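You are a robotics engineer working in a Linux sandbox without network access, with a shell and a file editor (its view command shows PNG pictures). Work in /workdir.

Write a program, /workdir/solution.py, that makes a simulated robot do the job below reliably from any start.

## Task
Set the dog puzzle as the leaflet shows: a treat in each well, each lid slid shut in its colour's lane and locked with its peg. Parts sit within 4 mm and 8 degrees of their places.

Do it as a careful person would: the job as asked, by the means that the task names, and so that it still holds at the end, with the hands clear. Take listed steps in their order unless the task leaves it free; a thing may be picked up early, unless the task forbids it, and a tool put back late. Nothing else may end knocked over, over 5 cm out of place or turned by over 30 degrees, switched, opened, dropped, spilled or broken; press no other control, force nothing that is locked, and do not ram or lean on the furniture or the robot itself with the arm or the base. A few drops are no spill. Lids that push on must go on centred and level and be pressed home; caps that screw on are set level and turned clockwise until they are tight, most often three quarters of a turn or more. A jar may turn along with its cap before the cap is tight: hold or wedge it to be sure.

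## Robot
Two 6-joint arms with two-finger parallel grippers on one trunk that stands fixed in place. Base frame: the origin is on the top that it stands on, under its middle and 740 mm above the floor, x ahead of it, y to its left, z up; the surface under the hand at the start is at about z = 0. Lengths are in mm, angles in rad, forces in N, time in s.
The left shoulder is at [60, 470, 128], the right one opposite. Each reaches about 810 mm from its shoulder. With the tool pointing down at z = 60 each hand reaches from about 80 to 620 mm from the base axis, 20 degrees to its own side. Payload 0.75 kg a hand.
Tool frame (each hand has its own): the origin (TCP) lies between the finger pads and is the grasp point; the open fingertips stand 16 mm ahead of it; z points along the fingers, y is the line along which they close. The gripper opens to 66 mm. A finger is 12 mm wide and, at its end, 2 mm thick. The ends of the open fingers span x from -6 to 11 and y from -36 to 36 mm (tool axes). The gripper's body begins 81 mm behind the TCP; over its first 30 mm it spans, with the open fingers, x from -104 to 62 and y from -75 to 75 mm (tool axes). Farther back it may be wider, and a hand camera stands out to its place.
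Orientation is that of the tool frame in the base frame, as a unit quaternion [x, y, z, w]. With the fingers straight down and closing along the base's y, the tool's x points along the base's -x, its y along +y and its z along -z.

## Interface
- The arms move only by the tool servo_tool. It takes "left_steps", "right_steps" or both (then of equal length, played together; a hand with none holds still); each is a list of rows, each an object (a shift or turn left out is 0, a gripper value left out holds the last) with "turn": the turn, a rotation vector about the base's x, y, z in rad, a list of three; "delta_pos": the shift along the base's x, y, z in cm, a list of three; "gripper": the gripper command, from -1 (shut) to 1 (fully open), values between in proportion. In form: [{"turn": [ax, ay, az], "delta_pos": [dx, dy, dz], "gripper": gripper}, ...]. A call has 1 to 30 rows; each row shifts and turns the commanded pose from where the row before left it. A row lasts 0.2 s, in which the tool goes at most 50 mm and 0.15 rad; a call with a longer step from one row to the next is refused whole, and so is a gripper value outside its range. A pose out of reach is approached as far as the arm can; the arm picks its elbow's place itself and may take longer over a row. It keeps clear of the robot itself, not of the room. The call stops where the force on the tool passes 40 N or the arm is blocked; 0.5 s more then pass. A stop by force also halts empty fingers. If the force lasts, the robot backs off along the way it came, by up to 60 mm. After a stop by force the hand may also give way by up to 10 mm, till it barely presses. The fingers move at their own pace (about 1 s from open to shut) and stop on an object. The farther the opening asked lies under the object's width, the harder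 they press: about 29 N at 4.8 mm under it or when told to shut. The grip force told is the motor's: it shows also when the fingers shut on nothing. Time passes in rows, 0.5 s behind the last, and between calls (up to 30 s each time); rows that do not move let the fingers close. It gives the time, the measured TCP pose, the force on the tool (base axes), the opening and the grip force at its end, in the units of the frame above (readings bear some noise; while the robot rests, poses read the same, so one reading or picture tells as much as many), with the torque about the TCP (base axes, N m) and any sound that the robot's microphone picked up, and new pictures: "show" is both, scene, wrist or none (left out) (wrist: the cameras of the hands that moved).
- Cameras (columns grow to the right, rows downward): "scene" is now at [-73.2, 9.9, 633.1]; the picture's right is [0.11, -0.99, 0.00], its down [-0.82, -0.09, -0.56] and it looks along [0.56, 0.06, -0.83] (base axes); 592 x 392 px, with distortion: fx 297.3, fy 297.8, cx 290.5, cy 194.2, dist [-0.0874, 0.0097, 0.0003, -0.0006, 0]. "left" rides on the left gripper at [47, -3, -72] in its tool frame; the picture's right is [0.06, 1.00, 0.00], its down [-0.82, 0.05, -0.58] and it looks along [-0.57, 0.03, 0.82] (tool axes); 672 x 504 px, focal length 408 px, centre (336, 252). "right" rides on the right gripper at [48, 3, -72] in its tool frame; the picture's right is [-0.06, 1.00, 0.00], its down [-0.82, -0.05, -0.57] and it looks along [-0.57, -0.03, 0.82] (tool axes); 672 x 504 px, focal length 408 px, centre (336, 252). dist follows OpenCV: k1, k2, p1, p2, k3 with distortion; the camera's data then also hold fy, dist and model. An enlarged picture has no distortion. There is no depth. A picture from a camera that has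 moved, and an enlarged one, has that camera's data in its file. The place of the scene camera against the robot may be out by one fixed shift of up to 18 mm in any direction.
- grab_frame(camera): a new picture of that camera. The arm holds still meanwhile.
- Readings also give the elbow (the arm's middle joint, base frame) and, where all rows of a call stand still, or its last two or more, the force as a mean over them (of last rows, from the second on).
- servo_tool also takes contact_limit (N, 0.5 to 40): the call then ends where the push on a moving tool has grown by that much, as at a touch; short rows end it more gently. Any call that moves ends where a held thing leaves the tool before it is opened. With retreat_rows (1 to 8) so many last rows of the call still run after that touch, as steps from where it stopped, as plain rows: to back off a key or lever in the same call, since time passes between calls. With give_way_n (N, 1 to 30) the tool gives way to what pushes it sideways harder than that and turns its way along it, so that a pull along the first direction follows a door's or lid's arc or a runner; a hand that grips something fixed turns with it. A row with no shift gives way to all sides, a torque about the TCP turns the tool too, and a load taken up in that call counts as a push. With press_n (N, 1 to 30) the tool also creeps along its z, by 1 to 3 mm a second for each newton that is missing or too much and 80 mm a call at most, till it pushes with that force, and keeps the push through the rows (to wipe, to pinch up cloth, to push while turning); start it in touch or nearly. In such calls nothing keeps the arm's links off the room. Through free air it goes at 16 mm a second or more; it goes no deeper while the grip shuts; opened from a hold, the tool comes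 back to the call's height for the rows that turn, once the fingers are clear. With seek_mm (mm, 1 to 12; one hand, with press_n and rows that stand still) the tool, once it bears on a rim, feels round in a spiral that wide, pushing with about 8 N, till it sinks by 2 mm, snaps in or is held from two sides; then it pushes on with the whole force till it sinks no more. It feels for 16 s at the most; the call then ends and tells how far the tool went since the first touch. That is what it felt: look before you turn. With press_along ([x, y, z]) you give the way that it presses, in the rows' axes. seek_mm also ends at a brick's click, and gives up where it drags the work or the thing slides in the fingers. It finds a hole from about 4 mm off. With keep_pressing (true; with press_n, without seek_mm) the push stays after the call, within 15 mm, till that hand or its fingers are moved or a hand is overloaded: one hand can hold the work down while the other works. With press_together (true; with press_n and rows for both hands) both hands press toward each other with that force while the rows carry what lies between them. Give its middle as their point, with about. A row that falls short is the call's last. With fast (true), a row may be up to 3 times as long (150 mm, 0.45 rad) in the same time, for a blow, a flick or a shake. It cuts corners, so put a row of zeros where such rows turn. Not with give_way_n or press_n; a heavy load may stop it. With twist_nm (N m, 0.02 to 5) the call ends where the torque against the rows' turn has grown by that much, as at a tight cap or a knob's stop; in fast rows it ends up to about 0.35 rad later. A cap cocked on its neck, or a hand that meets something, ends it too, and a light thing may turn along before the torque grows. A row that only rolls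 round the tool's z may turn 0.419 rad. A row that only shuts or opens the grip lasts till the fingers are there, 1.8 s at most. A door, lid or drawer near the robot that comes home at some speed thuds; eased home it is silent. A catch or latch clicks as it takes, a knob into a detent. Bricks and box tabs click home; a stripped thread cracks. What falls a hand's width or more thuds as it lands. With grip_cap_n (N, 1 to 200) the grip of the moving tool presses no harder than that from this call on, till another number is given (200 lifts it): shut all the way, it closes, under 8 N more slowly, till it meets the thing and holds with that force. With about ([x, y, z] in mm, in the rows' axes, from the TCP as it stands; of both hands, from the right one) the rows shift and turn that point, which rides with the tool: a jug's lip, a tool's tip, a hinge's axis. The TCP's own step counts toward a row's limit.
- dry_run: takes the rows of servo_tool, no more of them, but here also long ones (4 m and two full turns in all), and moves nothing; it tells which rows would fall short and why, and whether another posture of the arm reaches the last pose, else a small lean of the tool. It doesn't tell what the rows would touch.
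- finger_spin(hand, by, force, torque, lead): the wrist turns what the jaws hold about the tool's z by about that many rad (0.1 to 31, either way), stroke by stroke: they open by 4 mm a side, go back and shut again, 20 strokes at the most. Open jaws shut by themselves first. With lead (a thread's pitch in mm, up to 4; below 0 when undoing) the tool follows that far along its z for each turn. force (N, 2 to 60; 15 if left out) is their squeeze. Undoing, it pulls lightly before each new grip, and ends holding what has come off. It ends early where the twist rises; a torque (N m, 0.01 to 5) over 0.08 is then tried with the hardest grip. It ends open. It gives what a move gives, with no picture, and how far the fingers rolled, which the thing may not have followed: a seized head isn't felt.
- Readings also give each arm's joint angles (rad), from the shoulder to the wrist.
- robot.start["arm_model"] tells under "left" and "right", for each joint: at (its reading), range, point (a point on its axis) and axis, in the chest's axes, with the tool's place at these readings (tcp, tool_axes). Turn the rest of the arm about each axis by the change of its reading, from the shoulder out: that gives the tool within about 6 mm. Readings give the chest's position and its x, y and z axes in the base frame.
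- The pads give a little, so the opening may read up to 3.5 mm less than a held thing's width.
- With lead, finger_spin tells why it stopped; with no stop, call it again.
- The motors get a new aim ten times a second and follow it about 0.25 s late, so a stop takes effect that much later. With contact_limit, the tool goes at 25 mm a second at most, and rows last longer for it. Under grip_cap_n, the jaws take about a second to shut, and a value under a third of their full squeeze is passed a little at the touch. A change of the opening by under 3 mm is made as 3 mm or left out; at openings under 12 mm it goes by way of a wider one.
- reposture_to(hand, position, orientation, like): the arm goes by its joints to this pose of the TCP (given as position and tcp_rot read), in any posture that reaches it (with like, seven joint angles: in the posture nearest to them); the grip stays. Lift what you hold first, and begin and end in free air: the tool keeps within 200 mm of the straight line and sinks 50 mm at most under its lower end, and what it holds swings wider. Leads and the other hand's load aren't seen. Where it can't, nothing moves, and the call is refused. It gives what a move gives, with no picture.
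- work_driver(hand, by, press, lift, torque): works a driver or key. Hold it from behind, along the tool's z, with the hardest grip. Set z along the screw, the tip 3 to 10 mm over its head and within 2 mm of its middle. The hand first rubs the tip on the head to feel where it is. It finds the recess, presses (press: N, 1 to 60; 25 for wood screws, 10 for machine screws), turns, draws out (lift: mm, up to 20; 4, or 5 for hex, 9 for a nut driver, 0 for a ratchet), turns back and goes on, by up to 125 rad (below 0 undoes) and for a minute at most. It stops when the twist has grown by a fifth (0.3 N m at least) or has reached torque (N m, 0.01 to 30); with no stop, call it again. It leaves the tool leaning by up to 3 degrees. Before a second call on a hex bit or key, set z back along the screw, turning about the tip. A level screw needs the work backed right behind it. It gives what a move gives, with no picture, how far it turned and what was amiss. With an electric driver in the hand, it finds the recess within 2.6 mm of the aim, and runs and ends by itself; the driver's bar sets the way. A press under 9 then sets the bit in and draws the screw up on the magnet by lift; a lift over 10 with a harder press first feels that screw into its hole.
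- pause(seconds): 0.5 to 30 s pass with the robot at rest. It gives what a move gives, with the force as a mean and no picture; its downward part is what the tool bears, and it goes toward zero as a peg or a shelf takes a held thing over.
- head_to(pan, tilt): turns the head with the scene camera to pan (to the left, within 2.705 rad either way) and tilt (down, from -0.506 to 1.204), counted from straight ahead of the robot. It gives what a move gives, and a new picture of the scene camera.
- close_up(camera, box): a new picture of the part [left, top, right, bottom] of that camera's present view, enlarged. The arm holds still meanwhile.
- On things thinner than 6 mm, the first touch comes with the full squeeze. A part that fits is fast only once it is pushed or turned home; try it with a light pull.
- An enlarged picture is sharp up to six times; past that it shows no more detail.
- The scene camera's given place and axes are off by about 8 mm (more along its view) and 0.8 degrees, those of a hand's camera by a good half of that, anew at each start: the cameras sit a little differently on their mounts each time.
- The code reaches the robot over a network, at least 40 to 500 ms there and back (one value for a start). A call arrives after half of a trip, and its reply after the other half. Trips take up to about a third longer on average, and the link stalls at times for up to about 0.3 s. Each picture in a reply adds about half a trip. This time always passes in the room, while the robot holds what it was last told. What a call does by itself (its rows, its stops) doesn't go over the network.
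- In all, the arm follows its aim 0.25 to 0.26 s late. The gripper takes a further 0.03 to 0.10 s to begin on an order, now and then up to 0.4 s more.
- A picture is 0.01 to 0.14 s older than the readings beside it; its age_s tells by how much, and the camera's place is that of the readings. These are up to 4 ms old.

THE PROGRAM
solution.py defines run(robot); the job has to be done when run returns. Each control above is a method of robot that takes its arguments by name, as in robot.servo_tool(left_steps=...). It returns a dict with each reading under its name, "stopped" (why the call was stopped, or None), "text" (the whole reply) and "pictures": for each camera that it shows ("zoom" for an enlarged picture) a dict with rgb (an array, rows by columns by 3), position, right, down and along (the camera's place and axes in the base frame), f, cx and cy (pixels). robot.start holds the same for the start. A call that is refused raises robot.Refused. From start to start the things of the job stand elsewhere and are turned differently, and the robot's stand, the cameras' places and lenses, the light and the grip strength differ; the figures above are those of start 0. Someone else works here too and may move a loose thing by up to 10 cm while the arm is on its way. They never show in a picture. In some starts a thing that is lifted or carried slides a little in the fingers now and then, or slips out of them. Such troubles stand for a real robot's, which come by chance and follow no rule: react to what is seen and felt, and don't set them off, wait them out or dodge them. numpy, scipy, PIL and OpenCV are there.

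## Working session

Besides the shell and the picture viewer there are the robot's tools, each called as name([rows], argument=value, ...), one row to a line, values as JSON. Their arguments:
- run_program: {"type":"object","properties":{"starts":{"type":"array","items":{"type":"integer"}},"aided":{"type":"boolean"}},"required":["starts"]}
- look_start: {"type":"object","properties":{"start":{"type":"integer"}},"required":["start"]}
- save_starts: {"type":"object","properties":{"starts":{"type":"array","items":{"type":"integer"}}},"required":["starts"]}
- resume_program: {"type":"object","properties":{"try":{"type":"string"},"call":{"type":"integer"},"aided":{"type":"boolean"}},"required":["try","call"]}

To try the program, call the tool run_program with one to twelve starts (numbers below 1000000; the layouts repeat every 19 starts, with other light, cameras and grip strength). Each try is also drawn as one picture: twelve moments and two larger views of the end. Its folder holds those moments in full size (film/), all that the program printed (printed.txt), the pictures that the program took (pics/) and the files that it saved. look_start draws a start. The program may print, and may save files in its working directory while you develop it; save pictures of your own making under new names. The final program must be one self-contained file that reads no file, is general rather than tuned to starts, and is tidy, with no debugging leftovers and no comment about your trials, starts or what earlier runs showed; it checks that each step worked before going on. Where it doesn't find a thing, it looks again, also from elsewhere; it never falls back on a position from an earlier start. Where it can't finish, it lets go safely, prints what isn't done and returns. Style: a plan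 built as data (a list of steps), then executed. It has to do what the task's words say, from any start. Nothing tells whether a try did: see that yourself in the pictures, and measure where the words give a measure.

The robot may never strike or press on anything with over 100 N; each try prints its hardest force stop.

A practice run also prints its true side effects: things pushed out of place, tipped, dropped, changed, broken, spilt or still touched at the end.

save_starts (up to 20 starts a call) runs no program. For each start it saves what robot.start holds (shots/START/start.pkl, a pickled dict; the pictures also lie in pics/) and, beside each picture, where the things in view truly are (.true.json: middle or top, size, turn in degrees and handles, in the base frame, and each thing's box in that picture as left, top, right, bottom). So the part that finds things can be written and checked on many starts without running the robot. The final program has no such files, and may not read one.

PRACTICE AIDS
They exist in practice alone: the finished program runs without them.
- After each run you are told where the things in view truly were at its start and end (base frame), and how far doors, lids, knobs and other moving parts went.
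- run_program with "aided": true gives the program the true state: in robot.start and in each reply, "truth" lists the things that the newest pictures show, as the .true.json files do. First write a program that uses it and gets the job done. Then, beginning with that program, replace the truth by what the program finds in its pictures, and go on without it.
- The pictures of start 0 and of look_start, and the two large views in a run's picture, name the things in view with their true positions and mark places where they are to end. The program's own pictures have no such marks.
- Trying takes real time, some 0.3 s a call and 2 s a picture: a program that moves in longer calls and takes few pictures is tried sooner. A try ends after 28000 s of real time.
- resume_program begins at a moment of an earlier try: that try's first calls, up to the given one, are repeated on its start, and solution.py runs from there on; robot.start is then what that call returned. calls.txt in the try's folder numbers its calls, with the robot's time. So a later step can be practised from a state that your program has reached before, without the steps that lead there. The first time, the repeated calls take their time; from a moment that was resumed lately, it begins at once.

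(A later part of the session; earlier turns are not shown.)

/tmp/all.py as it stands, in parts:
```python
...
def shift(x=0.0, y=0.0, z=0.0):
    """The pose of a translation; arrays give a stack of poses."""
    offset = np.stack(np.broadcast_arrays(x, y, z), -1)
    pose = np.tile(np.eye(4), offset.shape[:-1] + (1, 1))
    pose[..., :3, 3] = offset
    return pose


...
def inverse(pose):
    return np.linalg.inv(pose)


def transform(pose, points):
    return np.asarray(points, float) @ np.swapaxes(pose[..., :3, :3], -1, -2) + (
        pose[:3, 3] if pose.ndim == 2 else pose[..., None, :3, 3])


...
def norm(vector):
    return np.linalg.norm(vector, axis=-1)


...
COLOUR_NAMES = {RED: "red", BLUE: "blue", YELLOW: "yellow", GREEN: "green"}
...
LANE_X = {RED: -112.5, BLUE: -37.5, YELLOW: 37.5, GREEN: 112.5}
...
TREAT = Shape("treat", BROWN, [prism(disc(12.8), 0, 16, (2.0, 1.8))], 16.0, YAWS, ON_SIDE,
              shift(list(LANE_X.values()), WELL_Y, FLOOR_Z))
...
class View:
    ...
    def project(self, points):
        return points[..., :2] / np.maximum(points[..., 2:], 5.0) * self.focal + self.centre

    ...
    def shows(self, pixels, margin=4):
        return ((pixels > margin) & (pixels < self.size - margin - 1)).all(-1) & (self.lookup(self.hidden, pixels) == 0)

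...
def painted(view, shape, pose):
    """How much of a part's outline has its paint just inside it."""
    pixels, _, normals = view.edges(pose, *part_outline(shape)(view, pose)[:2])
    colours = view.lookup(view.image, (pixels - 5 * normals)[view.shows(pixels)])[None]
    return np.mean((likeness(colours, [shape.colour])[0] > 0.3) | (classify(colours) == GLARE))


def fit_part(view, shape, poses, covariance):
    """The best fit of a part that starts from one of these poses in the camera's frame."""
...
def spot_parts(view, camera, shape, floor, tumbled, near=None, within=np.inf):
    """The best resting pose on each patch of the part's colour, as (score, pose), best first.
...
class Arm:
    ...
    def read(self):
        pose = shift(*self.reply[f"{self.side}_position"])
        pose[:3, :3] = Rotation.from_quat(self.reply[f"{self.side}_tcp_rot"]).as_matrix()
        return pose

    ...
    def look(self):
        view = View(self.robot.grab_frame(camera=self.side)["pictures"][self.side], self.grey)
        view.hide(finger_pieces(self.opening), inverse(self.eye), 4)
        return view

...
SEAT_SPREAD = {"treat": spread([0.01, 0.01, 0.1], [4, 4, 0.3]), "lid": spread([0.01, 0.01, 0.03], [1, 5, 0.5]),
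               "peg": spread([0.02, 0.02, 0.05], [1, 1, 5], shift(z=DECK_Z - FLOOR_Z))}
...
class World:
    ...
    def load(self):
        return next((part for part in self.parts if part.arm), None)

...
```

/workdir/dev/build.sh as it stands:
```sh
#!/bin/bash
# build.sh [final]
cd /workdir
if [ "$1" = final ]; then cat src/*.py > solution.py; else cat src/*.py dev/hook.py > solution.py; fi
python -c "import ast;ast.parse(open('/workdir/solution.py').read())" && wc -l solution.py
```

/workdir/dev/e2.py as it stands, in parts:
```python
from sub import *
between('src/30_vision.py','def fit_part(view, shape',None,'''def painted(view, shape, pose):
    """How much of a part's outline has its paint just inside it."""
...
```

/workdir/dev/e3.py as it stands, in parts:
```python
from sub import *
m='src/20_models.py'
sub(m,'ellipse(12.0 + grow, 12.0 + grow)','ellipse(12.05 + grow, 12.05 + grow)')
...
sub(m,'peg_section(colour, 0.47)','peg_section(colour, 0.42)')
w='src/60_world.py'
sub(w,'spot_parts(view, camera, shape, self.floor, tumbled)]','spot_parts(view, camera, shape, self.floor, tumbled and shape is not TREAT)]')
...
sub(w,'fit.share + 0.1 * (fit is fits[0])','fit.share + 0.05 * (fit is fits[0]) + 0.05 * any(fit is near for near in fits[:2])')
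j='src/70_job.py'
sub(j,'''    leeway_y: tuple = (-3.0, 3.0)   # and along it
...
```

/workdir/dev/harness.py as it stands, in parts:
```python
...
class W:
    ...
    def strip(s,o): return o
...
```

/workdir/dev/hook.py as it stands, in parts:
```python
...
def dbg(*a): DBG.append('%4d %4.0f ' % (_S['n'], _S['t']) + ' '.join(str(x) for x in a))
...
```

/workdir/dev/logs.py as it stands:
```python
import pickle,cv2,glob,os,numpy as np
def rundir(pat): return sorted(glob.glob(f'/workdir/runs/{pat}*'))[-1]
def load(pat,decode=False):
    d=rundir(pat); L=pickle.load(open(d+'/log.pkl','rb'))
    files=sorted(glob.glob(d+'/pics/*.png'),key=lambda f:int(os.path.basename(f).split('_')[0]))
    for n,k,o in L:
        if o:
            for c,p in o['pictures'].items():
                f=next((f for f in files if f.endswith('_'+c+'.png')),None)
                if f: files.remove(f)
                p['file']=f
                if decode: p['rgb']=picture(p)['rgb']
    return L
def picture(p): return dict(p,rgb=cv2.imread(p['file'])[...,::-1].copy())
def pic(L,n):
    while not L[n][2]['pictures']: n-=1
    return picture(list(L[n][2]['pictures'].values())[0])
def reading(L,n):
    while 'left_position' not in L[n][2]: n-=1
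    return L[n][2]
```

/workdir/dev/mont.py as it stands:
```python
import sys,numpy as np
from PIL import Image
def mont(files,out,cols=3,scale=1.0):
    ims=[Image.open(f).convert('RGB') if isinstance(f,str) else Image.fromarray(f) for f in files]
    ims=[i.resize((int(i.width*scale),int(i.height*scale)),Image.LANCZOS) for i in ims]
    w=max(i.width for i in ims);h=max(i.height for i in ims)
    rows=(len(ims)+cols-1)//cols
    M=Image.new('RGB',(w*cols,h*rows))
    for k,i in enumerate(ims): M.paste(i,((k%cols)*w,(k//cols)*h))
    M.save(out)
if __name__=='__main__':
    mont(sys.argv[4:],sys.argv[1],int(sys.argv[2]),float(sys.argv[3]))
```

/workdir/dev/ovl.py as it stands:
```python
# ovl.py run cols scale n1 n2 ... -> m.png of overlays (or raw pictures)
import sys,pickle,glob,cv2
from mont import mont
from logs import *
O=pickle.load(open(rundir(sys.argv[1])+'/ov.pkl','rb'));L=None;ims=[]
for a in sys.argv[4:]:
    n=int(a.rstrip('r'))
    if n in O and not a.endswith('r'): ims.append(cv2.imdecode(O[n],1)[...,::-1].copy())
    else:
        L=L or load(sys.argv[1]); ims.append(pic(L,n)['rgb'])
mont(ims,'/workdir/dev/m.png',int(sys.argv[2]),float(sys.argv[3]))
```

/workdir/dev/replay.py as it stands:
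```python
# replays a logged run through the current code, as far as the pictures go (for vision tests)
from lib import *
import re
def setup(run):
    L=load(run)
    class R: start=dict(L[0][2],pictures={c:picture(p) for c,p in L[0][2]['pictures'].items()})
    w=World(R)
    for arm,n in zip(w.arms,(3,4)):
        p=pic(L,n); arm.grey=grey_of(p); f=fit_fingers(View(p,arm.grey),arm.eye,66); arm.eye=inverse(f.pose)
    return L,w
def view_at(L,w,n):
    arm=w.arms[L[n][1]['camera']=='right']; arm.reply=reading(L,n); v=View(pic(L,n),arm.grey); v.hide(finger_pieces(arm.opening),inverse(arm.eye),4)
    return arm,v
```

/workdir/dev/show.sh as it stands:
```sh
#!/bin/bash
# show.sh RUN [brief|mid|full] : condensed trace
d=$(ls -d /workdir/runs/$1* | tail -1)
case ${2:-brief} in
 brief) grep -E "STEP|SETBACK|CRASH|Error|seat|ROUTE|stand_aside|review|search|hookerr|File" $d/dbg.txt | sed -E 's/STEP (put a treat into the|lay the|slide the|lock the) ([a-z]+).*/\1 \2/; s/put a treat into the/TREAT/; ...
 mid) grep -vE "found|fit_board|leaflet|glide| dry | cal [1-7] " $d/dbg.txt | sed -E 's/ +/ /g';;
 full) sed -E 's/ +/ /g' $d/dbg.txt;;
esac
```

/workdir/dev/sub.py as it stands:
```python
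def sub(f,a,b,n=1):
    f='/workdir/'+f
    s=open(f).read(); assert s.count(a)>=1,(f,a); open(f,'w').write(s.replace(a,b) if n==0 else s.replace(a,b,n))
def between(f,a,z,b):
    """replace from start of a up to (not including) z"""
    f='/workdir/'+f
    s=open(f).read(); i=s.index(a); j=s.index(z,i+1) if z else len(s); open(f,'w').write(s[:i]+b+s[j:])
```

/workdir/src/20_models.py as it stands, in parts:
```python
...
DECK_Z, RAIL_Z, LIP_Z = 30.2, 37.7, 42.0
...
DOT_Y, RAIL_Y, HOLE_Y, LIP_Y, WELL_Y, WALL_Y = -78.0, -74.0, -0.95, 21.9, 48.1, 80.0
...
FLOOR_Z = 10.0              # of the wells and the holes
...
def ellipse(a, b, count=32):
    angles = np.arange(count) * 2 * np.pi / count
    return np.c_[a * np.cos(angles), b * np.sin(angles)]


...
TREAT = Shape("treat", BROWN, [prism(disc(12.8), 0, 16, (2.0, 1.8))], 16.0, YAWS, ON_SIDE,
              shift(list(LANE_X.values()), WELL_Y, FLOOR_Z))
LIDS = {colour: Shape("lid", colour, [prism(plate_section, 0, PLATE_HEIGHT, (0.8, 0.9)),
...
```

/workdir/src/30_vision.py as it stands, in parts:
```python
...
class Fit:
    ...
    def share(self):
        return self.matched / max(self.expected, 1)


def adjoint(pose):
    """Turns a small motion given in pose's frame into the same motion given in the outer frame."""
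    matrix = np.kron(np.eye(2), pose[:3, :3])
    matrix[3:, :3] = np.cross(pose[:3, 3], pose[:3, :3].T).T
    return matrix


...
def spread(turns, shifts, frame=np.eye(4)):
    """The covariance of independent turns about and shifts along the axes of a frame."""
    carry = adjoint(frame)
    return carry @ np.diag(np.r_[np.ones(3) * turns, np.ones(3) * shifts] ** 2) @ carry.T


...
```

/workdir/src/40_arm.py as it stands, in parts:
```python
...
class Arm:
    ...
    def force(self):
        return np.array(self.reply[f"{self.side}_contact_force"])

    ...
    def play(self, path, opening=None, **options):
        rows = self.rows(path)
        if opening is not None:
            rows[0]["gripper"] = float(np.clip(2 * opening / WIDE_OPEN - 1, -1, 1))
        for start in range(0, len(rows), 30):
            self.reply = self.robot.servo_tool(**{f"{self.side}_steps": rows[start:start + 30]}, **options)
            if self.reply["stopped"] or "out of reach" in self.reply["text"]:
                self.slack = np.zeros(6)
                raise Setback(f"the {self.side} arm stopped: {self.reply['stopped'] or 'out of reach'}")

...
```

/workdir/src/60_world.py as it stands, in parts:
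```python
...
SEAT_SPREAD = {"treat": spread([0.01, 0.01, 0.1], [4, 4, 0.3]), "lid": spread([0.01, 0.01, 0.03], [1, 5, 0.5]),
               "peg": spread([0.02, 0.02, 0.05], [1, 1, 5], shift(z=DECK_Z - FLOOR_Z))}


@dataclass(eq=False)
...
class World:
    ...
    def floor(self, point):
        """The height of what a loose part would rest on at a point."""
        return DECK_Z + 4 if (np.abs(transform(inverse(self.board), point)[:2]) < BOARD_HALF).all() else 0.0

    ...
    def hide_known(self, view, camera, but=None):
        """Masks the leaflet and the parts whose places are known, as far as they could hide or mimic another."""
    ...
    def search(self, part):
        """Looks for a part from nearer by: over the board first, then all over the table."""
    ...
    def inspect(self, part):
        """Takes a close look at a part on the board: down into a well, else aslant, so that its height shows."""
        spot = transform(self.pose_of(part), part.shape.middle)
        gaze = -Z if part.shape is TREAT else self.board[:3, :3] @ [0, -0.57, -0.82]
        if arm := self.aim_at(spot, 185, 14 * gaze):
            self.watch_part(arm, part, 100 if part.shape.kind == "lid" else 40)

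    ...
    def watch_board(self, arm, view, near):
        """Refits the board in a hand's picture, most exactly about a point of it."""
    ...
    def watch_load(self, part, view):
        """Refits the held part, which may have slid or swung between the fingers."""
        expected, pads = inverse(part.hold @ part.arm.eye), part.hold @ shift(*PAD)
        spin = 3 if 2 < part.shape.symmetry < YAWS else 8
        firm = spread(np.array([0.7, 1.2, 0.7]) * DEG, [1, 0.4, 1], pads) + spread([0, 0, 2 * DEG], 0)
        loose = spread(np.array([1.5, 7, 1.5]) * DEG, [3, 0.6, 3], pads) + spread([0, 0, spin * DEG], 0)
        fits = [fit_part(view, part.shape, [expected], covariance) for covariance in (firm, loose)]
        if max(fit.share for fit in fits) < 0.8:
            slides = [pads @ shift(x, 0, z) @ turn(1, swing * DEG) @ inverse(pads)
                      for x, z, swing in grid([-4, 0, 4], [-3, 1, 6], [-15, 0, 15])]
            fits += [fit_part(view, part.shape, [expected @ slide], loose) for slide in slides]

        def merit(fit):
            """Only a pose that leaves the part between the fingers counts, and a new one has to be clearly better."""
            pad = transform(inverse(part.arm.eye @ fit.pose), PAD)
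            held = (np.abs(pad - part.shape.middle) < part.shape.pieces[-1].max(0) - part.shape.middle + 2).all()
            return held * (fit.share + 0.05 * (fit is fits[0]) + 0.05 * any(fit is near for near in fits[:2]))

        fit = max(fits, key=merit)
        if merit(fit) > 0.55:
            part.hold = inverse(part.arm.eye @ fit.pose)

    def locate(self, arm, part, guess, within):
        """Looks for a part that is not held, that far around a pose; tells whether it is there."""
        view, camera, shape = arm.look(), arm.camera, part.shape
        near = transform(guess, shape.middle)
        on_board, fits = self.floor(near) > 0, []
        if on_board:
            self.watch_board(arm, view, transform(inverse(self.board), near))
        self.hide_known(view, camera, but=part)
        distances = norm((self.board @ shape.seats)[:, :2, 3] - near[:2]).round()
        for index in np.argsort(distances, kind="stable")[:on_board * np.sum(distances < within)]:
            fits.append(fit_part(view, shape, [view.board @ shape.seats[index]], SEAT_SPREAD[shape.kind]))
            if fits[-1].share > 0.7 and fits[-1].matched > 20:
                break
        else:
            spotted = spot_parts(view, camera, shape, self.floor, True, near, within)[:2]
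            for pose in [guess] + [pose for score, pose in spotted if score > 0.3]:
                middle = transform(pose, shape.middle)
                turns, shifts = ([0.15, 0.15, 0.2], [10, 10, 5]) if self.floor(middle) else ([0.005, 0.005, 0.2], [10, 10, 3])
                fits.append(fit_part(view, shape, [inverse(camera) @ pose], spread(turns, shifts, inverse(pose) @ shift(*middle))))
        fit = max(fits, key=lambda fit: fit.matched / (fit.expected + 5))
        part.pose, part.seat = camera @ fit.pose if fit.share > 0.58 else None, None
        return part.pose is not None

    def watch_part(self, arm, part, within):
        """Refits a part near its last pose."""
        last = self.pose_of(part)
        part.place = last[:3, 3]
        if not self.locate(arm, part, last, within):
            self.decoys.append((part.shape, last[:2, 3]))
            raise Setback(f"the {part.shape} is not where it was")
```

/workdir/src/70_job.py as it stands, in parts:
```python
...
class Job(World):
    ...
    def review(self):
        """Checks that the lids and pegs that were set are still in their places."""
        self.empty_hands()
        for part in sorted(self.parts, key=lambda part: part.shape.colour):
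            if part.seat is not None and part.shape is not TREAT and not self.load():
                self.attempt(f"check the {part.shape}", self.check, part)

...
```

View /workdir/dev/m.png

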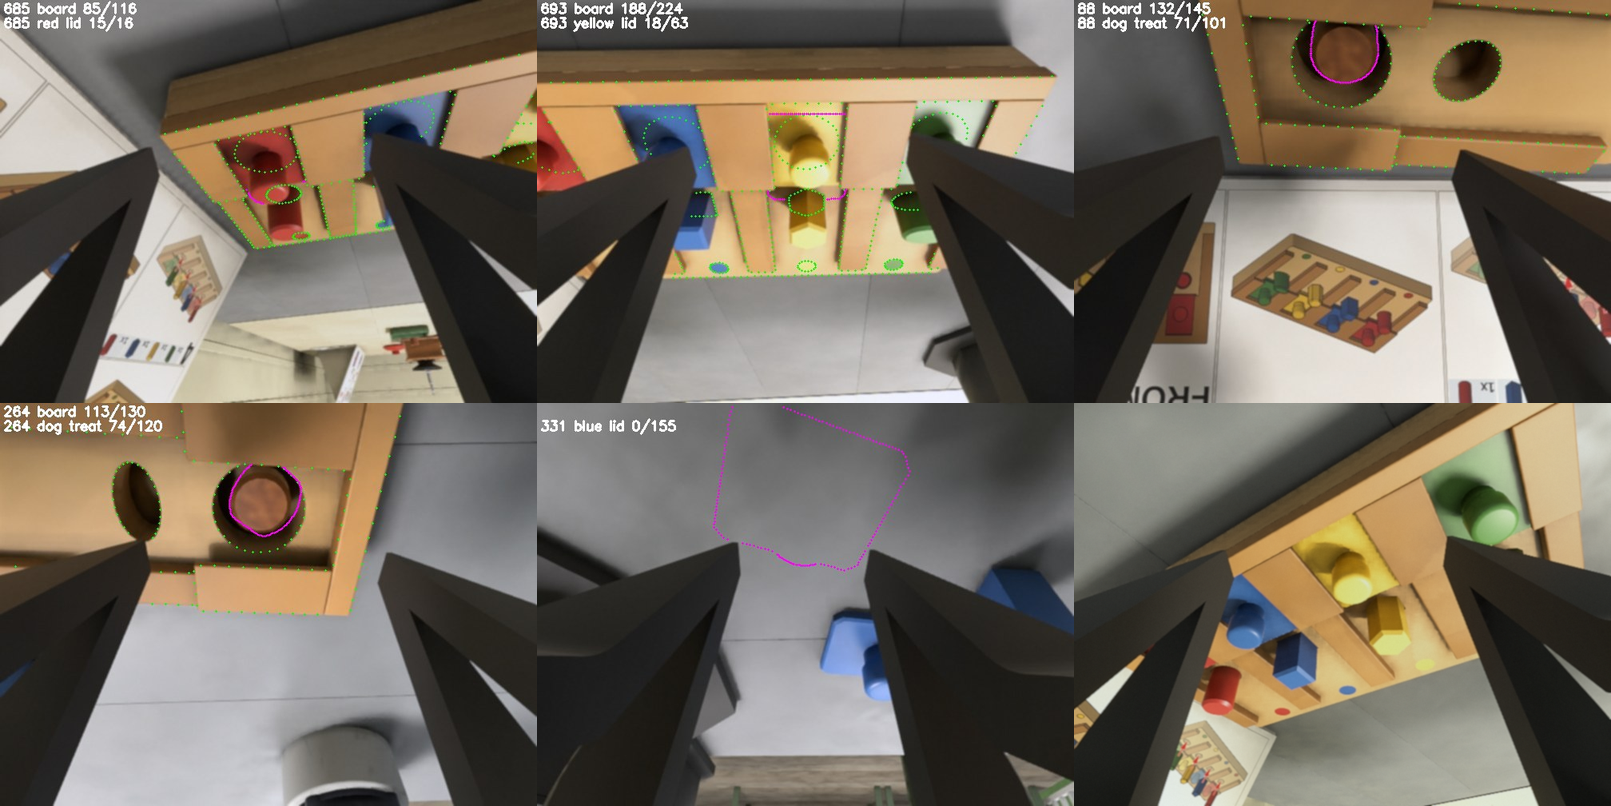

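```bash
cd /workdir/dev; cat > t12.py <<'E'
# true vs false treat seat scores
import sys,pickle,re
from replay import *
T,F=[],[]
for run in ('012_start0','012_start13','013_start1','013_start2','013_start4','014_start5','014_start7','014_start11'):
    L,w=setup(run); C=pickle.load(open(rundir(run)+'/cases.pkl','rb')); D=open(rundir(run)+'/dbg.txt').read().split('\n')
    start={c:min(int(l.split()[0]) for l in D if f'STEP put a treat into the {n}' in l) for c,n in COLOUR_NAMES.items()}
    lay={c:min(int(l.split()[0]) for l in D if f'STEP lay the {n}' in l) for c,n in COLOUR_NAMES.items()}
    seen=set()
    for c in C:
        if c['board'] is None or c['n'] in seen: continue
        seen.add(c['n']); arm,v=view_at(L,w,c['n']); v.board=c['board']
        for i,col in enumerate(LANE_X):
            p=v.board@TREAT.seats[i]
            if not v.shows(v.project(transform(p,[0,0,16])),25) or c['n']>lay[col]+5: continue
            empty=c['n']<=start[col]
            f=fit_part(v,TREAT,[p],SEAT_SPREAD['treat'])
            if f.expected<40: continue
            s=(inverse(v.board)@f.pose)[:3,3]-TREAT.seats[i][:3,3]
            (F if empty else T).append((round(f.share,2),f.matched,f.expected,round(painted(v,TREAT,f.pose),2),round(norm(s[:2]),1),run[-3:],c['n']))
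print('true',len(T),sorted(T)[:22]); print('false',len(F),sorted(F)[::-1][:14])
E
python t12.py | sed 's/np.float64//g'
```

```text
true 66 [(0.44, 52, 117, (0.79), (0.9), 'rt1', 198), (0.44, 53, 121, (0.83), (0.4), 'rt4', 155), (0.44, 56, 126, (0.72), (1.1), 'rt7', 148), (0.46, 53, 116, (0.78), (0.9), 'rt1', 85), (0.49, 33, 68, (0.87), (0.2), 'rt5', 203), (0.5, 60, 121, (1.0), (0.7), 't13', 57), (0.51, 59, 116, (0.78), (0.5), 'rt0', 569), (0.52, 63, 122, (0.8), (0.7), 'rt5', 172), (0.53, 59, 112, (0.75), (0.9), 't11', 181), (0.53, 61, 115, (0.78), (1.5), 'rt1', 141), (0.54, 28, 52, (0.75), (0.4), 'rt0', 575), (0.56, 64, 114, (0.93), (0.5), 'rt1', 227), (0.57, 66, 116, (1.0), (0.7), 'rt0', 421), (0.58, 57, 99, (0.8), (0.3), 't11', 153), (0.58, 73, 126, (0.84), (0.7), 'rt7', 264), (0.59, 64, 108, (0.86), (0.4), 't11', 118), (0.59, 69, 116, (0.79), (0.9), 'rt0', 526), (0.61, 76, 124, (0.77), (2.6), 'rt2', 57), (0.62, 63, 101, (0.87), (2.4), 'rt7', 88), (0.64, 61, 96, (0.89), (1.3), 'rt5', 88), (0.64, 70, 109, (0.99), (1.0), 'rt0', 448), (0.65, 37, 57, (0.93), (0.6), 'rt7', 271)]
false 16 [(0.14, 6, 42, (0.14), (6.7), 'rt7', 206), (0.02, 1, 48, (0.04), (2.4), 'rt4', 155), (0.02, 1, 44, (0.02), (3.1), 'rt4', 161), (0.0, 0, 58, (0.0), (4.8), 'rt4', 161), (0.0, 0, 53, (0.0), (1.9), 't11', 118), (0.0, 0, 51, (0.04), (4.4), 't13', 57), (0.0, 0, 49, (0.02), (1.8), 'rt1', 198), (0.0, 0, 49, (0.02), (1.1), 'rt2', 57), (0.0, 0, 49, (0.0), (1.5), 'rt1', 141), (0.0, 0, 49, (0.0), (1.5), 'rt1', 85), (0.0, 0, 49, (0.0), (1.0), 't11', 88), (0.0, 0, 48, (0.02), (4.1), 'rt0', 448), (0.0, 0, 45, (0.02), (1.2), 't11', 153), (0.0, 0, 44, (0.34), (3.8), 'rt0', 526)]
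```

```bash
cd /workdir/dev; cat > ed.py <<'E'
from sub import *
W='src/60_world.py'
sub('src/20_models.py',"shift(list(LANE_X.values()), WELL_Y, FLOOR_Z))","""np.array([shift(x, WELL_Y, FLOOR_Z) @ shift(*aside)
                        for x in LANE_X.values() for aside in [(0, 0), *ellipse(3.0, 3.0, 6)]]))""")
sub(W,"shift(z=DECK_Z - FLOOR_Z))}\n","""shift(z=DECK_Z - FLOOR_Z))}
SEAT_MERIT = {"treat": 0.42, "lid": 0.55, "peg": 0.65}     # the least that counts; shade hides much of a sunk part
""")
sub('src/30_vision.py','''        return self.matched / max(self.expected, 1)
''','''        return self.matched / max(self.expected, 1)

    @property
    def merit(self):
        """The share of its edge points that were found, which says less where they are few."""
        return self.matched / (self.expected + 5)
''')
between(W,"    def locate(self","    def watch_part",'''    def fit_seated(self, view, shape, near, within):
        """The fit of a part that sits in the board, that far around a point; None if none does."""
        distances, fits = norm((self.board @ shape.seats)[:, :2, 3] - near[:2]).round(), []
        for index in np.argsort(distances, kind="stable")[:np.sum(distances < within)]:
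            fits.append(fit_part(view, shape, [view.board @ shape.seats[index]], SEAT_SPREAD[shape.kind]))
            if fits[-1].merit > 0.7:
                break
        return best_fit(fits, SEAT_MERIT[shape.kind])

    def fit_loose(self, view, camera, shape, guess, within):
        """The fit of a part that lies anyhow, that far around a pose; None if none does."""
        spotted = spot_parts(view, camera, shape, self.floor, True, transform(guess, shape.middle), within)
        fits = []
        for pose in [guess] + [pose for score, pose in spotted[:2] if score > 0.3]:
            middle = transform(pose, shape.middle)
            turns, depth = ([0.15, 0.15, 0.2], 5) if self.floor(middle) else ([0.005, 0.005, 0.2], 3)
            covariance = spread(turns, [10, 10, depth], inverse(pose) @ shift(*middle))
            fits.append(fit_part(view, shape, [inverse(camera) @ pose], covariance))
        return best_fit(fits, 0.55)

    def locate(self, arm, part, guess, within):
        """Looks for a part that is not held, that far around a pose; tells whether it is there."""
        view, shape, near = arm.look(), part.shape, transform(guess, part.shape.middle)
        on_board = self.floor(near) > 0
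        if on_board:
            self.watch_board(arm, view, transform(inverse(self.board), near))
        self.hide_known(view, arm.camera, but=part)
        fit = self.fit_seated(view, shape, near, within) if on_board else None
        fit = fit or self.fit_loose(view, arm.camera, shape, guess, within)
        part.pose, part.seat = arm.camera @ fit.pose if fit else None, None
        return fit is not None

''')
sub('src/30_vision.py','''def adjoint(pose):''','''def best_fit(fits, least):
    return max((fit for fit in fits if fit.merit > least), key=lambda fit: fit.merit, default=None)


def adjoint(pose):''')
sub(W,'''"""Takes a close look at a part on the board: down into a well, else aslant, so that its height shows."""''','''"""Takes a close look down at a part on the board; at a peg aslant, so that its height shows."""''')
sub(W,"gaze = -Z if part.shape is TREAT else self.board[:3, :3] @ [0, -0.57, -0.82]",'gaze = self.board[:3, :3] @ [0, -0.57, -0.82] if part.shape.kind == "peg" else -Z')
sub(W,'''        def merit(fit):''','''        def rank(fit):''')
sub(W,"max(fits, key=merit)\n        if merit(fit) > 0.55","max(fits, key=rank)\n        if rank(fit) > 0.55")
sub('src/70_job.py',"key=lambda part: part.shape.colour):","key=lambda part: (part.shape.kind, part.shape.colour)):")
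E
python ed.py; cat > t12.py <<'E'
import sys,pickle,re
from replay import *
T=[]
for run in ('012_start0','012_start13','013_start1','013_start2','013_start4','014_start5','014_start7','014_start11'):
    L,w=setup(run); C=pickle.load(open(rundir(run)+'/cases.pkl','rb')); D=open(rundir(run)+'/dbg.txt').read().split('\n')
    for l in D:
        if 'STEP lay' in l: break
        if ' seat ' in l and 'true' in l:
            n=int(l.split()[0]); c=next(c for c in C if c['n']==n); tr=np.array(re.search(r'true\((.*?)\)',l)[1].split(),float)
            arm,v=view_at(L,w,n); v.board=c['board']; w.board=np.eye(4); near=np.array([min(LANE_X.values(),key=lambda x:abs(x-tr[0])),WELL_Y,18])
            f=w.fit_seated(v,TREAT,near,30)
            s=(inverse(v.board)@f.pose)[:3,3] if f else near*np.nan
            T.append(np.r_[f.merit if f else 0,norm((s-tr)[:2]),norm((tr-near)[:2])]); print(run[-3:],n,T[-1],end=' | ')
E
python t12.py
```

```text
rt0 421 [0.55 0.33 0.45] | rt0 448 [0.61 0.43 0.95] | rt0 526 [0.57 1.1  1.75] | rt0 569 [0.49 1.37 1.14] | rt0 575 [0.88 0.83 1.14] | t13 57 [0.48 1.94 2.78] | t13 86 [0.74 0.8  1.62] | t13 123 [0.71 0.76 0.98] | t13 157 [0.9  0.59 1.3 ] | rt1 85 [0.57 1.98 3.42] | rt1 141 [0.58 1.11 3.61] | rt1 198 [0.58 1.11 2.79] | rt1 227 [0.55 0.72 0.6 ] | rt2 57 [0.6  1.17 3.18] | rt2 85 [0.92 0.78 1.12] | rt2 173 [0.7  0.74 3.67] | rt2 200 [0.64 1.04 2.2 ] | rt4 97 [0.73 1.11 1.88] | rt4 155 [0.63 0.64 2.86] | rt4 161 [0.81 0.59 2.86] | rt4 219 [0.7  0.28 2.4 ] | rt4 272 [0.75 1.3  4.14] | rt5 88 [0.6  0.5  1.75] | rt5 116 [0.67 0.18 0.51] | rt5 145 [0.66 0.47 1.21] | rt5 172 [0.6  0.12 0.51] | rt7 88 [0.6  1.26 1.2 ] | rt7 148 [0.44 1.67 1.4 ] | rt7 206 [0.69 0.93 1.  ] | rt7 264 [0.56 0.39 1.  ] | rt7 271 [0.72 0.43 1.  ] | t11 88 [0.78 0.39 1.27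] | t11 118 [0.58 0.41 0.85] | t11 153 [0.55 1.57 0.45] | t11 181 [0.5  0.74 0.2 ] | 
```

```bash
cd /workdir; dev/build.sh
```

```text
2003 solution.py
```

run_program(starts=[27,28,29,33,34], aided=true)

```text
start 27: the program ran to its end; ended at 1053 s after 644 calls; force stops 0; side effects: none; picture: runs/015_start27/film.png
truly, at the start (base frame, mm): dog puzzle board middle [347.0, -80.0, 21.0], turned 15.0 degrees; dog treat middle [344.0, -338.0, 12.0], turned -81.0 degrees; red sliding lid middle [374.0, 366.0, 16.0], turned -41.0 degrees; round peg middle [119.0, -220.0, 26.0], turned 95.0 degrees; dog treat middle [354.0, -397.0, 12.0], turned -81.0 degrees; blue sliding lid middle [435.0, 178.0, 16.0], turned -69.0 degrees; square peg middle [85.0, 164.0, 26.0], turned -120.0 degrees; dog treat middle [404.0, -329.0, 12.0], turned -81.0 degrees; yellow sliding lid middle [190.0, 148.0, 16.0], turned -158.0 degrees; six-sided peg middle [123.0, -44.0, 26.0], turned -174.0 degrees; dog treat middle [413.0, -388.0, 12.0], turned -81.0 degrees; green sliding lid middle [313.0, 123.0, 16.0], turned 7.0 degrees; oval peg middle [392.0, 250.0, 26.0], turned 61.0 degrees; treat dish middle [379.0, -363.0, 4.0], turned -81.0 degrees; leaflet middle [667.0, -62.0, 133.0], turned -88.0 degrees
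truly, at the end (base frame, mm): dog puzzle board middle [347.0, -80.0, 21.0], turned 15.0 degrees; red sliding lid middle [226.0, -60.0, 46.0], turned 15.0 degrees; round peg middle [238.0, -110.0, 36.0], turned -114.0 degrees; blue sliding lid middle [298.0, -42.0, 46.0], turned 15.0 degrees; square peg middle [311.0, -90.0, 36.0], turned 15.0 degrees; yellow sliding lid middle [371.0, -23.0, 46.0], turned -165.0 degrees; six-sided peg middle [383.0, -72.0, 36.0], turned -46.0 degrees; green sliding lid middle [442.0, -4.0, 46.0], turned 15.0 degrees; oval peg middle [456.0, -53.0, 36.0], turned 15.0 degrees; treat dish middle [379.0, -363.0, 4.0], turned -81.0 degrees
While trying to lay the green lid into its lane: the board is not where it was.
While trying to check the green lid: the green lid is not where it was.
The puzzle is set.

start 28: the program ran to its end; ended at 1098 s after 643 calls; force stops 0; side effects: none; picture: runs/015_start28/film.png
truly, at the start (base frame, mm): dog puzzle board middle [361.0, -124.0, 21.0], turned -179.0 degrees; dog treat middle [363.0, -334.0, 12.0], turned -99.0 degrees; red sliding lid middle [359.0, 201.0, 16.0], turned 98.0 degrees; round peg middle [132.0, -110.0, 26.0], turned -86.0 degrees; dog treat middle [353.0, -393.0, 12.0], turned -99.0 degrees; blue sliding lid middle [579.0, 169.0, 16.0], turned -101.0 degrees; square peg middle [345.0, 97.0, 26.0], turned -111.0 degrees; dog treat middle [422.0, -344.0, 12.0], turned -99.0 degrees; yellow sliding lid middle [467.0, 46.0, 16.0], turned -72.0 degrees; six-sided peg middle [238.0, -332.0, 26.0], turned 112.0 degrees; dog treat middle [412.0, -403.0, 12.0], turned -99.0 degrees; green sliding lid middle [253.0, 82.0, 16.0], turned -126.0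 degrees; oval peg middle [307.0, 291.0, 26.0], turned 6.0 degrees; treat dish middle [388.0, -368.0, 4.0], turned -99.0 degrees; leaflet middle [664.0, -125.0, 133.0], turned -88.0 degrees
truly, at the end (base frame, mm): dog puzzle board middle [361.0, -124.0, 21.0], turned -179.0 degrees; dog treat middle [474.0, -170.0, 18.0], turned -42.0 degrees; red sliding lid middle [476.0, -172.0, 46.0], turned 1.0 degrees; round peg middle [474.0, -121.0, 36.0], turned -145.0 degrees; dog treat middle [325.0, -173.0, 18.0], turned 125.0 degrees; blue sliding lid middle [400.0, -173.0, 46.0], turned -179.0 degrees; square peg middle [398.0, -123.0, 36.0], turned -89.0 degrees; dog treat middle [402.0, -172.0, 18.0], turned 173.0 degrees; yellow sliding lid middle [326.0, -175.0, 46.0], turned 1.0 degrees; six-sided peg middle [323.0, -124.0, 36.0], turned 62.0 degrees; dog treat middle [250.0, -174.0, 18.0], turned -35.0 degrees; green sliding lid middle [249.0, -177.0, 46.0], turned 1.0 degrees; oval peg middle [249.0, -125.0, 36.0], turned 1.0 degrees; treat dish middle [388.0, -368.0, 4.0], turned -99.0 degrees
While trying to put a treat into the green lane's well: the dog treat is not where it was.
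The puzzle is set.

start 29: the program ran to its end; ended at 1054 s after 592 calls; force stops 0; side effects: none; picture: runs/015_start29/film.png
truly, at the start (base frame, mm): dog puzzle board middle [310.0, -34.0, 21.0], turned -89.0 degrees; dog treat middle [281.0, -303.0, 12.0], turned -81.0 degrees; red sliding lid middle [280.0, 184.0, 16.0], turned 4.0 degrees; round peg middle [189.0, -291.0, 26.0], turned -19.0 degrees; dog treat middle [290.0, -362.0, 12.0], turned -81.0 degrees; blue sliding lid middle [-12.0, 257.0, 16.0], turned 8.0 degrees; square peg middle [441.0, 137.0, 26.0], turned -80.0 degrees; dog treat middle [340.0, -294.0, 12.0], turned -81.0 degrees; yellow sliding lid middle [445.0, 261.0, 16.0], turned -77.0 degrees; six-sided peg middle [476.0, -142.0, 26.0], turned 167.0 degrees; dog treat middle [350.0, -353.0, 12.0], turned -81.0 degrees; green sliding lid middle [138.0, 94.0, 16.0], turned -77.0 degrees; oval peg middle [442.0, 26.0, 26.0], turned -70.0 degrees; treat dish middle [315.0, -328.0, 4.0], turned -81.0 degrees; leaflet middle [615.0, 17.0, 133.0], turned -88.0 degrees
truly, at the end (base frame, mm): dog puzzle board middle [310.0, -35.0, 21.0], turned -89.0 degrees; red sliding lid middle [359.0, 79.0, 46.0], turned -89.0 degrees; round peg middle [308.0, 77.0, 36.0], turned 118.0 degrees; blue sliding lid middle [359.0, 2.0, 46.0], turned -89.0 degrees; square peg middle [308.0, 3.0, 36.0], turned -90.0 degrees; yellow sliding lid middle [360.0, -72.0, 46.0], turned -89.0 degrees; six-sided peg middle [310.0, -72.0, 36.0], turned 151.0 degrees; green sliding lid middle [361.0, -147.0, 46.0], turned -89.0 degrees; oval peg middle [310.0, -147.0, 36.0], turned -89.0 degrees; treat dish middle [315.0,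 -328.0, 4.0], turned -81.0 degrees
The puzzle is set.

start 33: the program ran to its end; ended at 1029 s after 636 calls; force stops 0; side effects: none; picture: runs/015_start33/film.png
truly, at the start (base frame, mm): dog puzzle board middle [323.0, -36.0, 21.0], turned -94.0 degrees; dog treat middle [246.0, -295.0, 12.0], turned -91.0 degrees; red sliding lid middle [510.0, 284.0, 16.0], turned 174.0 degrees; round peg middle [184.0, -137.0, 26.0], turned -77.0 degrees; dog treat middle [245.0, -355.0, 12.0], turned -91.0 degrees; blue sliding lid middle [116.0, 32.0, 16.0], turned 33.0 degrees; square peg middle [401.0, 217.0, 26.0], turned -69.0 degrees; dog treat middle [306.0, -296.0, 12.0], turned -91.0 degrees; yellow sliding lid middle [503.0, 82.0, 16.0], turned -34.0 degrees; six-sided peg middle [512.0, -143.0, 26.0], turned -156.0 degrees; dog treat middle [305.0, -356.0, 12.0], turned -91.0 degrees; green sliding lid middle [412.0, 366.0, 16.0], turned 98.0 degrees; oval peg middle [313.0, 178.0, 26.0], turned 63.0 degrees; treat dish middle [276.0, -326.0, 4.0], turned -91.0 degrees; leaflet middle [658.0, -30.0, 133.0], turned -91.0 degrees
truly, at the end (base frame, mm): dog puzzle board middle [323.0, -36.0, 21.0], turned -94.0 degrees; red sliding lid middle [381.0, 72.0, 46.0], turned 86.0 degrees; round peg middle [331.0, 77.0, 36.0], turned -82.0 degrees; blue sliding lid middle [376.0, -2.0, 46.0], turned -94.0 degrees; square peg middle [325.0, 1.0, 36.0], turned -4.0 degrees; yellow sliding lid middle [370.0, -77.0, 46.0], turned -94.0 degrees; six-sided peg middle [319.0, -72.0, 36.0], turned -35.0 degrees; green sliding lid middle [364.0, -152.0, 46.0], turned -94.0 degrees; oval peg middle [313.0, -148.0, 36.0], turned 86.0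 degrees; treat dish middle [276.0, -326.0, 4.0], turned -91.0 degrees
The puzzle is set.

start 34: the program ran to its end; ended at 1056 s after 601 calls; force stops 0; side effects: none; picture: runs/015_start34/film.png
truly, at the start (base frame, mm): dog puzzle board middle [409.0, 5.0, 21.0], turned 84.0 degrees; dog treat middle [315.0, -298.0, 12.0], turned -77.0 degrees; red sliding lid middle [242.0, 203.0, 16.0], turned -69.0 degrees; round peg middle [204.0, -359.0, 26.0], turned 97.0 degrees; dog treat middle [328.0, -356.0, 12.0], turned -77.0 degrees; blue sliding lid middle [164.0, 110.0, 16.0], turned -106.0 degrees; square peg middle [195.0, -21.0, 26.0], turned -103.0 degrees; dog treat middle [373.0, -284.0, 12.0], turned -77.0 degrees; yellow sliding lid middle [351.0, 294.0, 16.0], turned 95.0 degrees; six-sided peg middle [514.0, -296.0, 26.0], turned 160.0 degrees; dog treat middle [387.0, -342.0, 12.0], turned -77.0 degrees; green sliding lid middle [140.0, 263.0, 16.0], turned -32.0 degrees; oval peg middle [502.0, 357.0, 26.0], turned -64.0 degrees; treat dish middle [351.0, -320.0, 4.0], turned -77.0 degrees; leaflet middle [645.0, 27.0, 133.0], turned -93.0 degrees
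truly, at the end (base frame, mm): dog puzzle board middle [409.0, 5.0, 21.0], turned 84.0 degrees; red sliding lid middle [347.0, -101.0, 46.0], turned -96.0 degrees; round peg middle [398.0, -107.0, 36.0], turned -120.0 degrees; blue sliding lid middle [355.0, -27.0, 46.0], turned -96.0 degrees; square peg middle [405.0, -33.0, 36.0], turned -96.0 degrees; yellow sliding lid middle [363.0, 47.0, 46.0], turned 84.0 degrees; six-sided peg middle [413.0, 43.0, 36.0], turned -156.0 degrees; green sliding lid middle [371.0, 123.0, 46.0], turned -96.0 degrees; oval peg middle [421.0, 117.0, 36.0], turned 84.0 degrees; treat dish middle [351.0, -320.0, 4.0], turned -77.0 degrees
The puzzle is set.
```

```bash
cd /workdir/dev; cat > rep.py <<'E'
# rep.py RUNPREFIX... : anomalies per run
import sys,glob,re,pickle,numpy as np
for d in sorted(sum((glob.glob(f'/workdir/runs/{p}*') for p in sys.argv[1:]),[])):
    D=open(d+'/dbg.txt').read().split('\n'); L=pickle.load(open(d+'/log.pkl','rb')); out=[]; step=''; tre=[]; grips=[]
    for n,(name,k,o) in enumerate(L):
        for l in o.get('text','').split('\n'):
            if l.startswith('heard') or 'out of reach' in l or 'stopped' in l: out.append((n,l[:110]))
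    looks=0
    for i,l in enumerate(D):
        if not l.strip() or not l.split()[0].isdigit(): continue
        n=int(l.split()[0])
        if 'STEP' in l: step=l.split('STEP')[1].strip()
        if l.endswith('insert'): looks=0
        if ' load ' in l:
            looks+=1; sh=[int(a)/max(1,int(b)) for a,b in re.findall(r'(\d+)/(\d+)',l)]
            if max(sh)<0.7: out.append((n,'weak '+step[:22]+re.sub(' +',' ',l[9:100])))
            if looks==3: out.append((n,'entry retry '+step))
        if 'SETBACK' in l or 'ROUTE' in l or 'hookerr' in l or 'CRASH' in l: out.append((n,l[10:130].strip()))
        if 'grip' in l or 'recover' in l: looks=-9
        if ' seat ' in l and 'true' in l and 'treat' in step:
            t=np.array(re.search(r'true\((.*?)\)',l)[1].split(),float); tre.append(round(float(np.hypot(min(abs(t[0]-x) for x in(-112.5,-37.5,37.5,112.5)),t[1]-48.1)),1))
        if l[9:].strip().startswith('board '):
            a,b=map(int,re.findall(r'(\d+)/(\d+)',l)[0])
            if a<0.6*b or a<60: out.append((n,'weak '+re.sub(' +',' ',l[9:70])))
    cal=[l for l in D if ' cal ' in l]
    F=max(np.linalg.norm(o[s+'_contact_force']) for _,_,o in L if 'left_contact_force' in o for s in('left','right'))
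    print('==',d.split('/')[-1],'treats',tre,'cals',len(cal),re.search(r'chi \S+',cal[-1])[0],'maxF %.0f'%F)
    for n,t in sorted(out): print('  ',n,t)
E
python rep.py 014 015 | cut -c1-150
```

```text
== 014_start11 treats [1.3, 0.9, 0.4, 0.2] cals 8 chi 30.0 maxF 21
   203 weak  board 55/75 40/135 2/19 (362.5 -52.5 0.5) h-88.7 t0.0 err(
   416 weak  board 56/76 43/131 11/25 (362.0 -53.2 0.3) h-88.5 t0.0 err
   568 SETBACK set_part the green lid is not where it was
== 014_start5 treats [1.7, 0.5, 1.2, 0.5] cals 8 chi 17.6 maxF 19
   395 weak  board 45/70 39/84 0/0 (244.9 -11.4 0.2) h-90.3 t0.0 err(0.
   406 weak  board 55/63 37/187 0/9 (245.6 -11.5 0.0) h-90.2 t0.0 err(1
   578 weak  board 157/273 108/230 130/280 (247.0 -11.7 1.0) h-90.6 t0.
== 014_start7 treats [1.2, 1.4, 1.0, 1.0, 1.0] cals 8 chi 13.2 maxF 19
   264 SETBACK insert the dog treat does not sit right
   331 SETBACK set_part the blue lid is not where it was
   475 weak  board 58/74 4/19 44/129 (360.1 103.0 -0.3) h176.2 t0.0 err
   553 weak  board 57/66 32/137 10/26 (360.5 104.3 0.2) h176.2 t0.0 err
   719 SETBACK set_part the yellow lid is not where it was
   762 weak  board 150/269 100/228 106/283 (359.1 99.6 4.1) h176.1 t0.2
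   795 SETBACK set_part the green lid is not where it was
== 015_start27 treats [2.0, 1.0, 1.3, 2.0] cals 8 chi 22.4 maxF 17
   335 weak  board 48/49 15/27 43/86 (354.4 -83.8 -1.1) h14.4 t0.1 err(
   340 SETBACK watch_board the board is not where it was
   340 weak  board 35/50 20/43 32/98 (354.4 -83.8 -1.1) h14.4 t0.1 err(
   380 weak  board 44/63 6/24 36/151 (353.8 -83.8 0.3) h14.1 t0.0 err(6
   416 weak  board 52/55 0/0 26/134 (354.9 -84.2 -0.5) h14.2 t0.0 err(7
== 015_start28 treats [0.3, 2.8, 0.8, 0.6] cals 8 chi 14.3 maxF 20
   121 SETBACK set_part the dog treat is not where it was
   199 weak  board 45/47 36/95 6/12 (356.2 -123.9 -1.2) h-178.4 t0.0 er
   203 weak  board 58/63 45/98 9/20 (356.2 -123.3 -0.7) h-178.5 t0.0 er
   469 weak  board 55/71 35/98 2/9 (356.1 -123.9 -0.4) h-178.5 t0.0 err
== 015_start29 treats [0.9, 0.7, 0.4, 1.1] cals 8 chi 25.7 maxF 18
   409 weak  board 49/66 33/120 5/18 (305.3 -32.2 0.2) h-89.5 t0.0 err(
   429 weak  board 55/60 32/201 5/15 (305.4 -32.2 -0.1) h-89.6 t0.0 err
== 015_start33 treats [1.1, 1.1, 0.8, 1.3] cals 8 chi 30.3 maxF 19
   459 weak  board 55/72 39/109 0/10 (321.9 -33.4 -0.1) h-94.4 t0.1 err
== 015_start34 treats [1.2, 2.8, 1.7, 1.1] cals 8 chi 17.3 maxF 20
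   170 weak  board 54/89 4/21 43/127 (404.9 5.0 0.2) h84.4 t0.0 err(-4.
   485 entry retry lock the blue lid with its peg
```

```bash
cd /workdir/dev; python ovl.py 015_start27 3 0.8 335 340 380 416 $(grep -A1 "SETBACK\|check" ../runs/015_start27/dbg.txt | tail -1 | awk '{print $1}') ; ./show.sh 015_start27 mid | awk '$1>=322 && $1<=385' | cut -c1-150; ./show.sh 015_start27 brief | awk '/review/{f=1} f' | cut -c1-120 | head -14;  ./show.sh 015_start28 mid | awk '$1>=112 && $1<=130' | cut -c1-150
```

```text
 325 549 part 140/141 140/141 (322.7 120.2 1.3) h6.3 t0.2 err(9.7 -2.8 1.3)-0.7
 331 556 grip 0.0 -> 20.3 33.5
 333 559 load 138/146 138/145 pad (-0.2 -0.4 16.2) lean -29.8 side 0.0 (324.9 122.6 76.0) h6.2 t0.5 err(9.9 -2.4 1.0)-0.8
 333 559 insert
 335 562 load 137/145 137/145 pad (-0.1 -0.4 16.3) lean -30.0 side 0.2 (468.3 -70.9 91.8) h13.7 t1.7 err(7.3 -3.9 0.8)-0.3
 335 562 board 48/49 15/27 43/86 (354.4 -83.8 -1.1) h14.4 t0.1 err(7.4 -3.8 -1.1)-0.6
 340 567 load 141/145 141/145 pad (-0.1 -0.4 16.2) lean -29.9 side 0.1 (468.5 -76.0 46.4) h14.4 t0.8 err(6.5 -4.0 0.4)-0.6
 340 567 SETBACK watch_board the board is not where it was
 340 567 board 35/50 20/43 32/98 (354.4 -83.8 -1.1) h14.4 t0.1 err(7.4 -3.8 -1.1)-0.6
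 340 567 recover
 341 568 grip 0.0 -> 20.3 32.9
 345 576 scene board (353.7 -83.2 0.0) h14.1 t0.0 err(6.7 -3.2 0.0)-0.9
 345 576 STEP lay the green lid into its lane
 345 576 stand_aside
 347 583 load 80/146 132/139 pad (-0.1 -0.4 20.0) lean -28.5 side 0.4 (515.7 -248.2 70.1) h-33.3 t0.7 err(3.7 -5.2 0.1)-0.3
 357 596 grip 27.2 -> 27.2 0.1
 360 599 STEP lay the green lid into its lane
 360 599 plan right lean -10 span 494
 362 602 part 84/87 37/101 (518.2 -241.0 -0.1) h-31.5 t0.0 err(4.2 -6.0 -0.1)-0.5
 362 602 plan right lean -10 span 492
 367 607 part 133/135 133/135 (518.3 -240.1 0.3) h-31.4 t0.0 err(4.3 -5.1 0.3)-0.4
 371 614 grip 0.0 -> 20.3 32.6
 373 616 load 133/135 133/135 pad (0.4 0.3 17.3) lean -10.1 side -0.2 (518.6 -239.1 79.3) h-31.6 t0.2 err(4.6 -5.1 0.3)-0.6
 373 616 insert
 375 619 load 134/135 134/135 pad (0.4 0.2 17.2) lean -10.3 side -0.2 (470.9 -75.5 92.0) h13.5 t1.5 err(6.9 -4.5 1.0)-0.5
 375 619 board 69/75 4/17 58/132 (353.8 -83.7 -0.1) h14.0 t0.0 err(6.8 -3.7 -0.1)-1.0
 380 624 load 134/135 135/136 pad (0.4 0.2 17.3) lean -10.2 side -0.0 (467.6 -75.0 47.9) h14.4 t0.8 err(7.6 -4.0 0.9)-0.6
 380 624 board 44/63 6/24 36/151 (353.8 -83.8 0.3) h14.1 t0.0 err(6.8 -3.8 0.3)-0.9
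 599 946 review
 601 949 part 26/31 seat (-112.5 50.8 30.2) h-0.1 t0.0 true(-111.7 50.6 30.0)
 603 951 part 26/30 seat (-37.6 50.8 30.2) h-0.4 t0.0 true(-37.5 49.4 30.0)
 605 954 part 35/60 49/59 seat (37.5 49.2 27.5) h0.1 t2.4 true(37.9 48.8 30.0)
 615 983 part 72/85 seat (-112.7 -1.5 10.3) h0.3 t0.3 true(-113.1 -0.8 10.0)
 617 985 part 90/90 seat (-37.0 -1.1 9.8) h0.3 t0.4 true(-37.4 -0.3 10.0)
 619 987 part 88/91 seat (37.1 -1.4 10.2) h1.1 t0.5 true(36.8 -1.6 10.0)
 622 997 part 77/86 seat (112.7 -0.9 9.3) h-1.7 t0.2 true(112.3 -2.1 10.0)
 622 997 LAY green
 625 1007 part 15/15 seat (112.3 49.6 30.2) h0.1 t0.1 true(111.4 48.8 30.0)
 625 1007 review
 628 1017 part 29/31 seat (-112.5 50.9 30.2) h-0.1 t0.0 true(-111.7 50.6 30.0)
 630 1019 part 35/36 seat (-37.4 50.6 30.2) h-0.7 t0.0 true(-37.5 49.4 30.0)
 632 1022 part 35/57 35/57 seat (37.5 48.9 30.2) h0.1 t0.0 true(37.9 48.8 30.0)
 115 230 grip 31.2 -> 31.3 0.1
 118 232 board 236/263 79/139 162/386 (356.8 -123.9 0.6) h-178.5 t0.1 err(-4.2 0.1 0.6)0.5
 118 232 part 90/126 90/126 seat (37.2 48.1 10.1) h1.2 t0.1 true(36.8 48.4 10.0)
 118 232 STEP put a treat into the green lane's well
 118 232 plan right lean -0 span 371
 121 246 part 61/109 58/109 None
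 121 246 SETBACK set_part the dog treat is not where it was
 121 246 recover
 124 252 scene board (356.5 -124.1 0.0) h-178.5 t0.0 err(-4.5 -0.1 0.0)0.5
 125 254 STEP put a treat into the green lane's well
 125 254 plan right lean -0 span 372
 127 261 part 70/118 70/119 (409.1 -403.4 -0.1) h-2.9 t0.0 err(-2.9 -0.4 -4.1)6.1
 127 261 plan right lean -0 span 369
```

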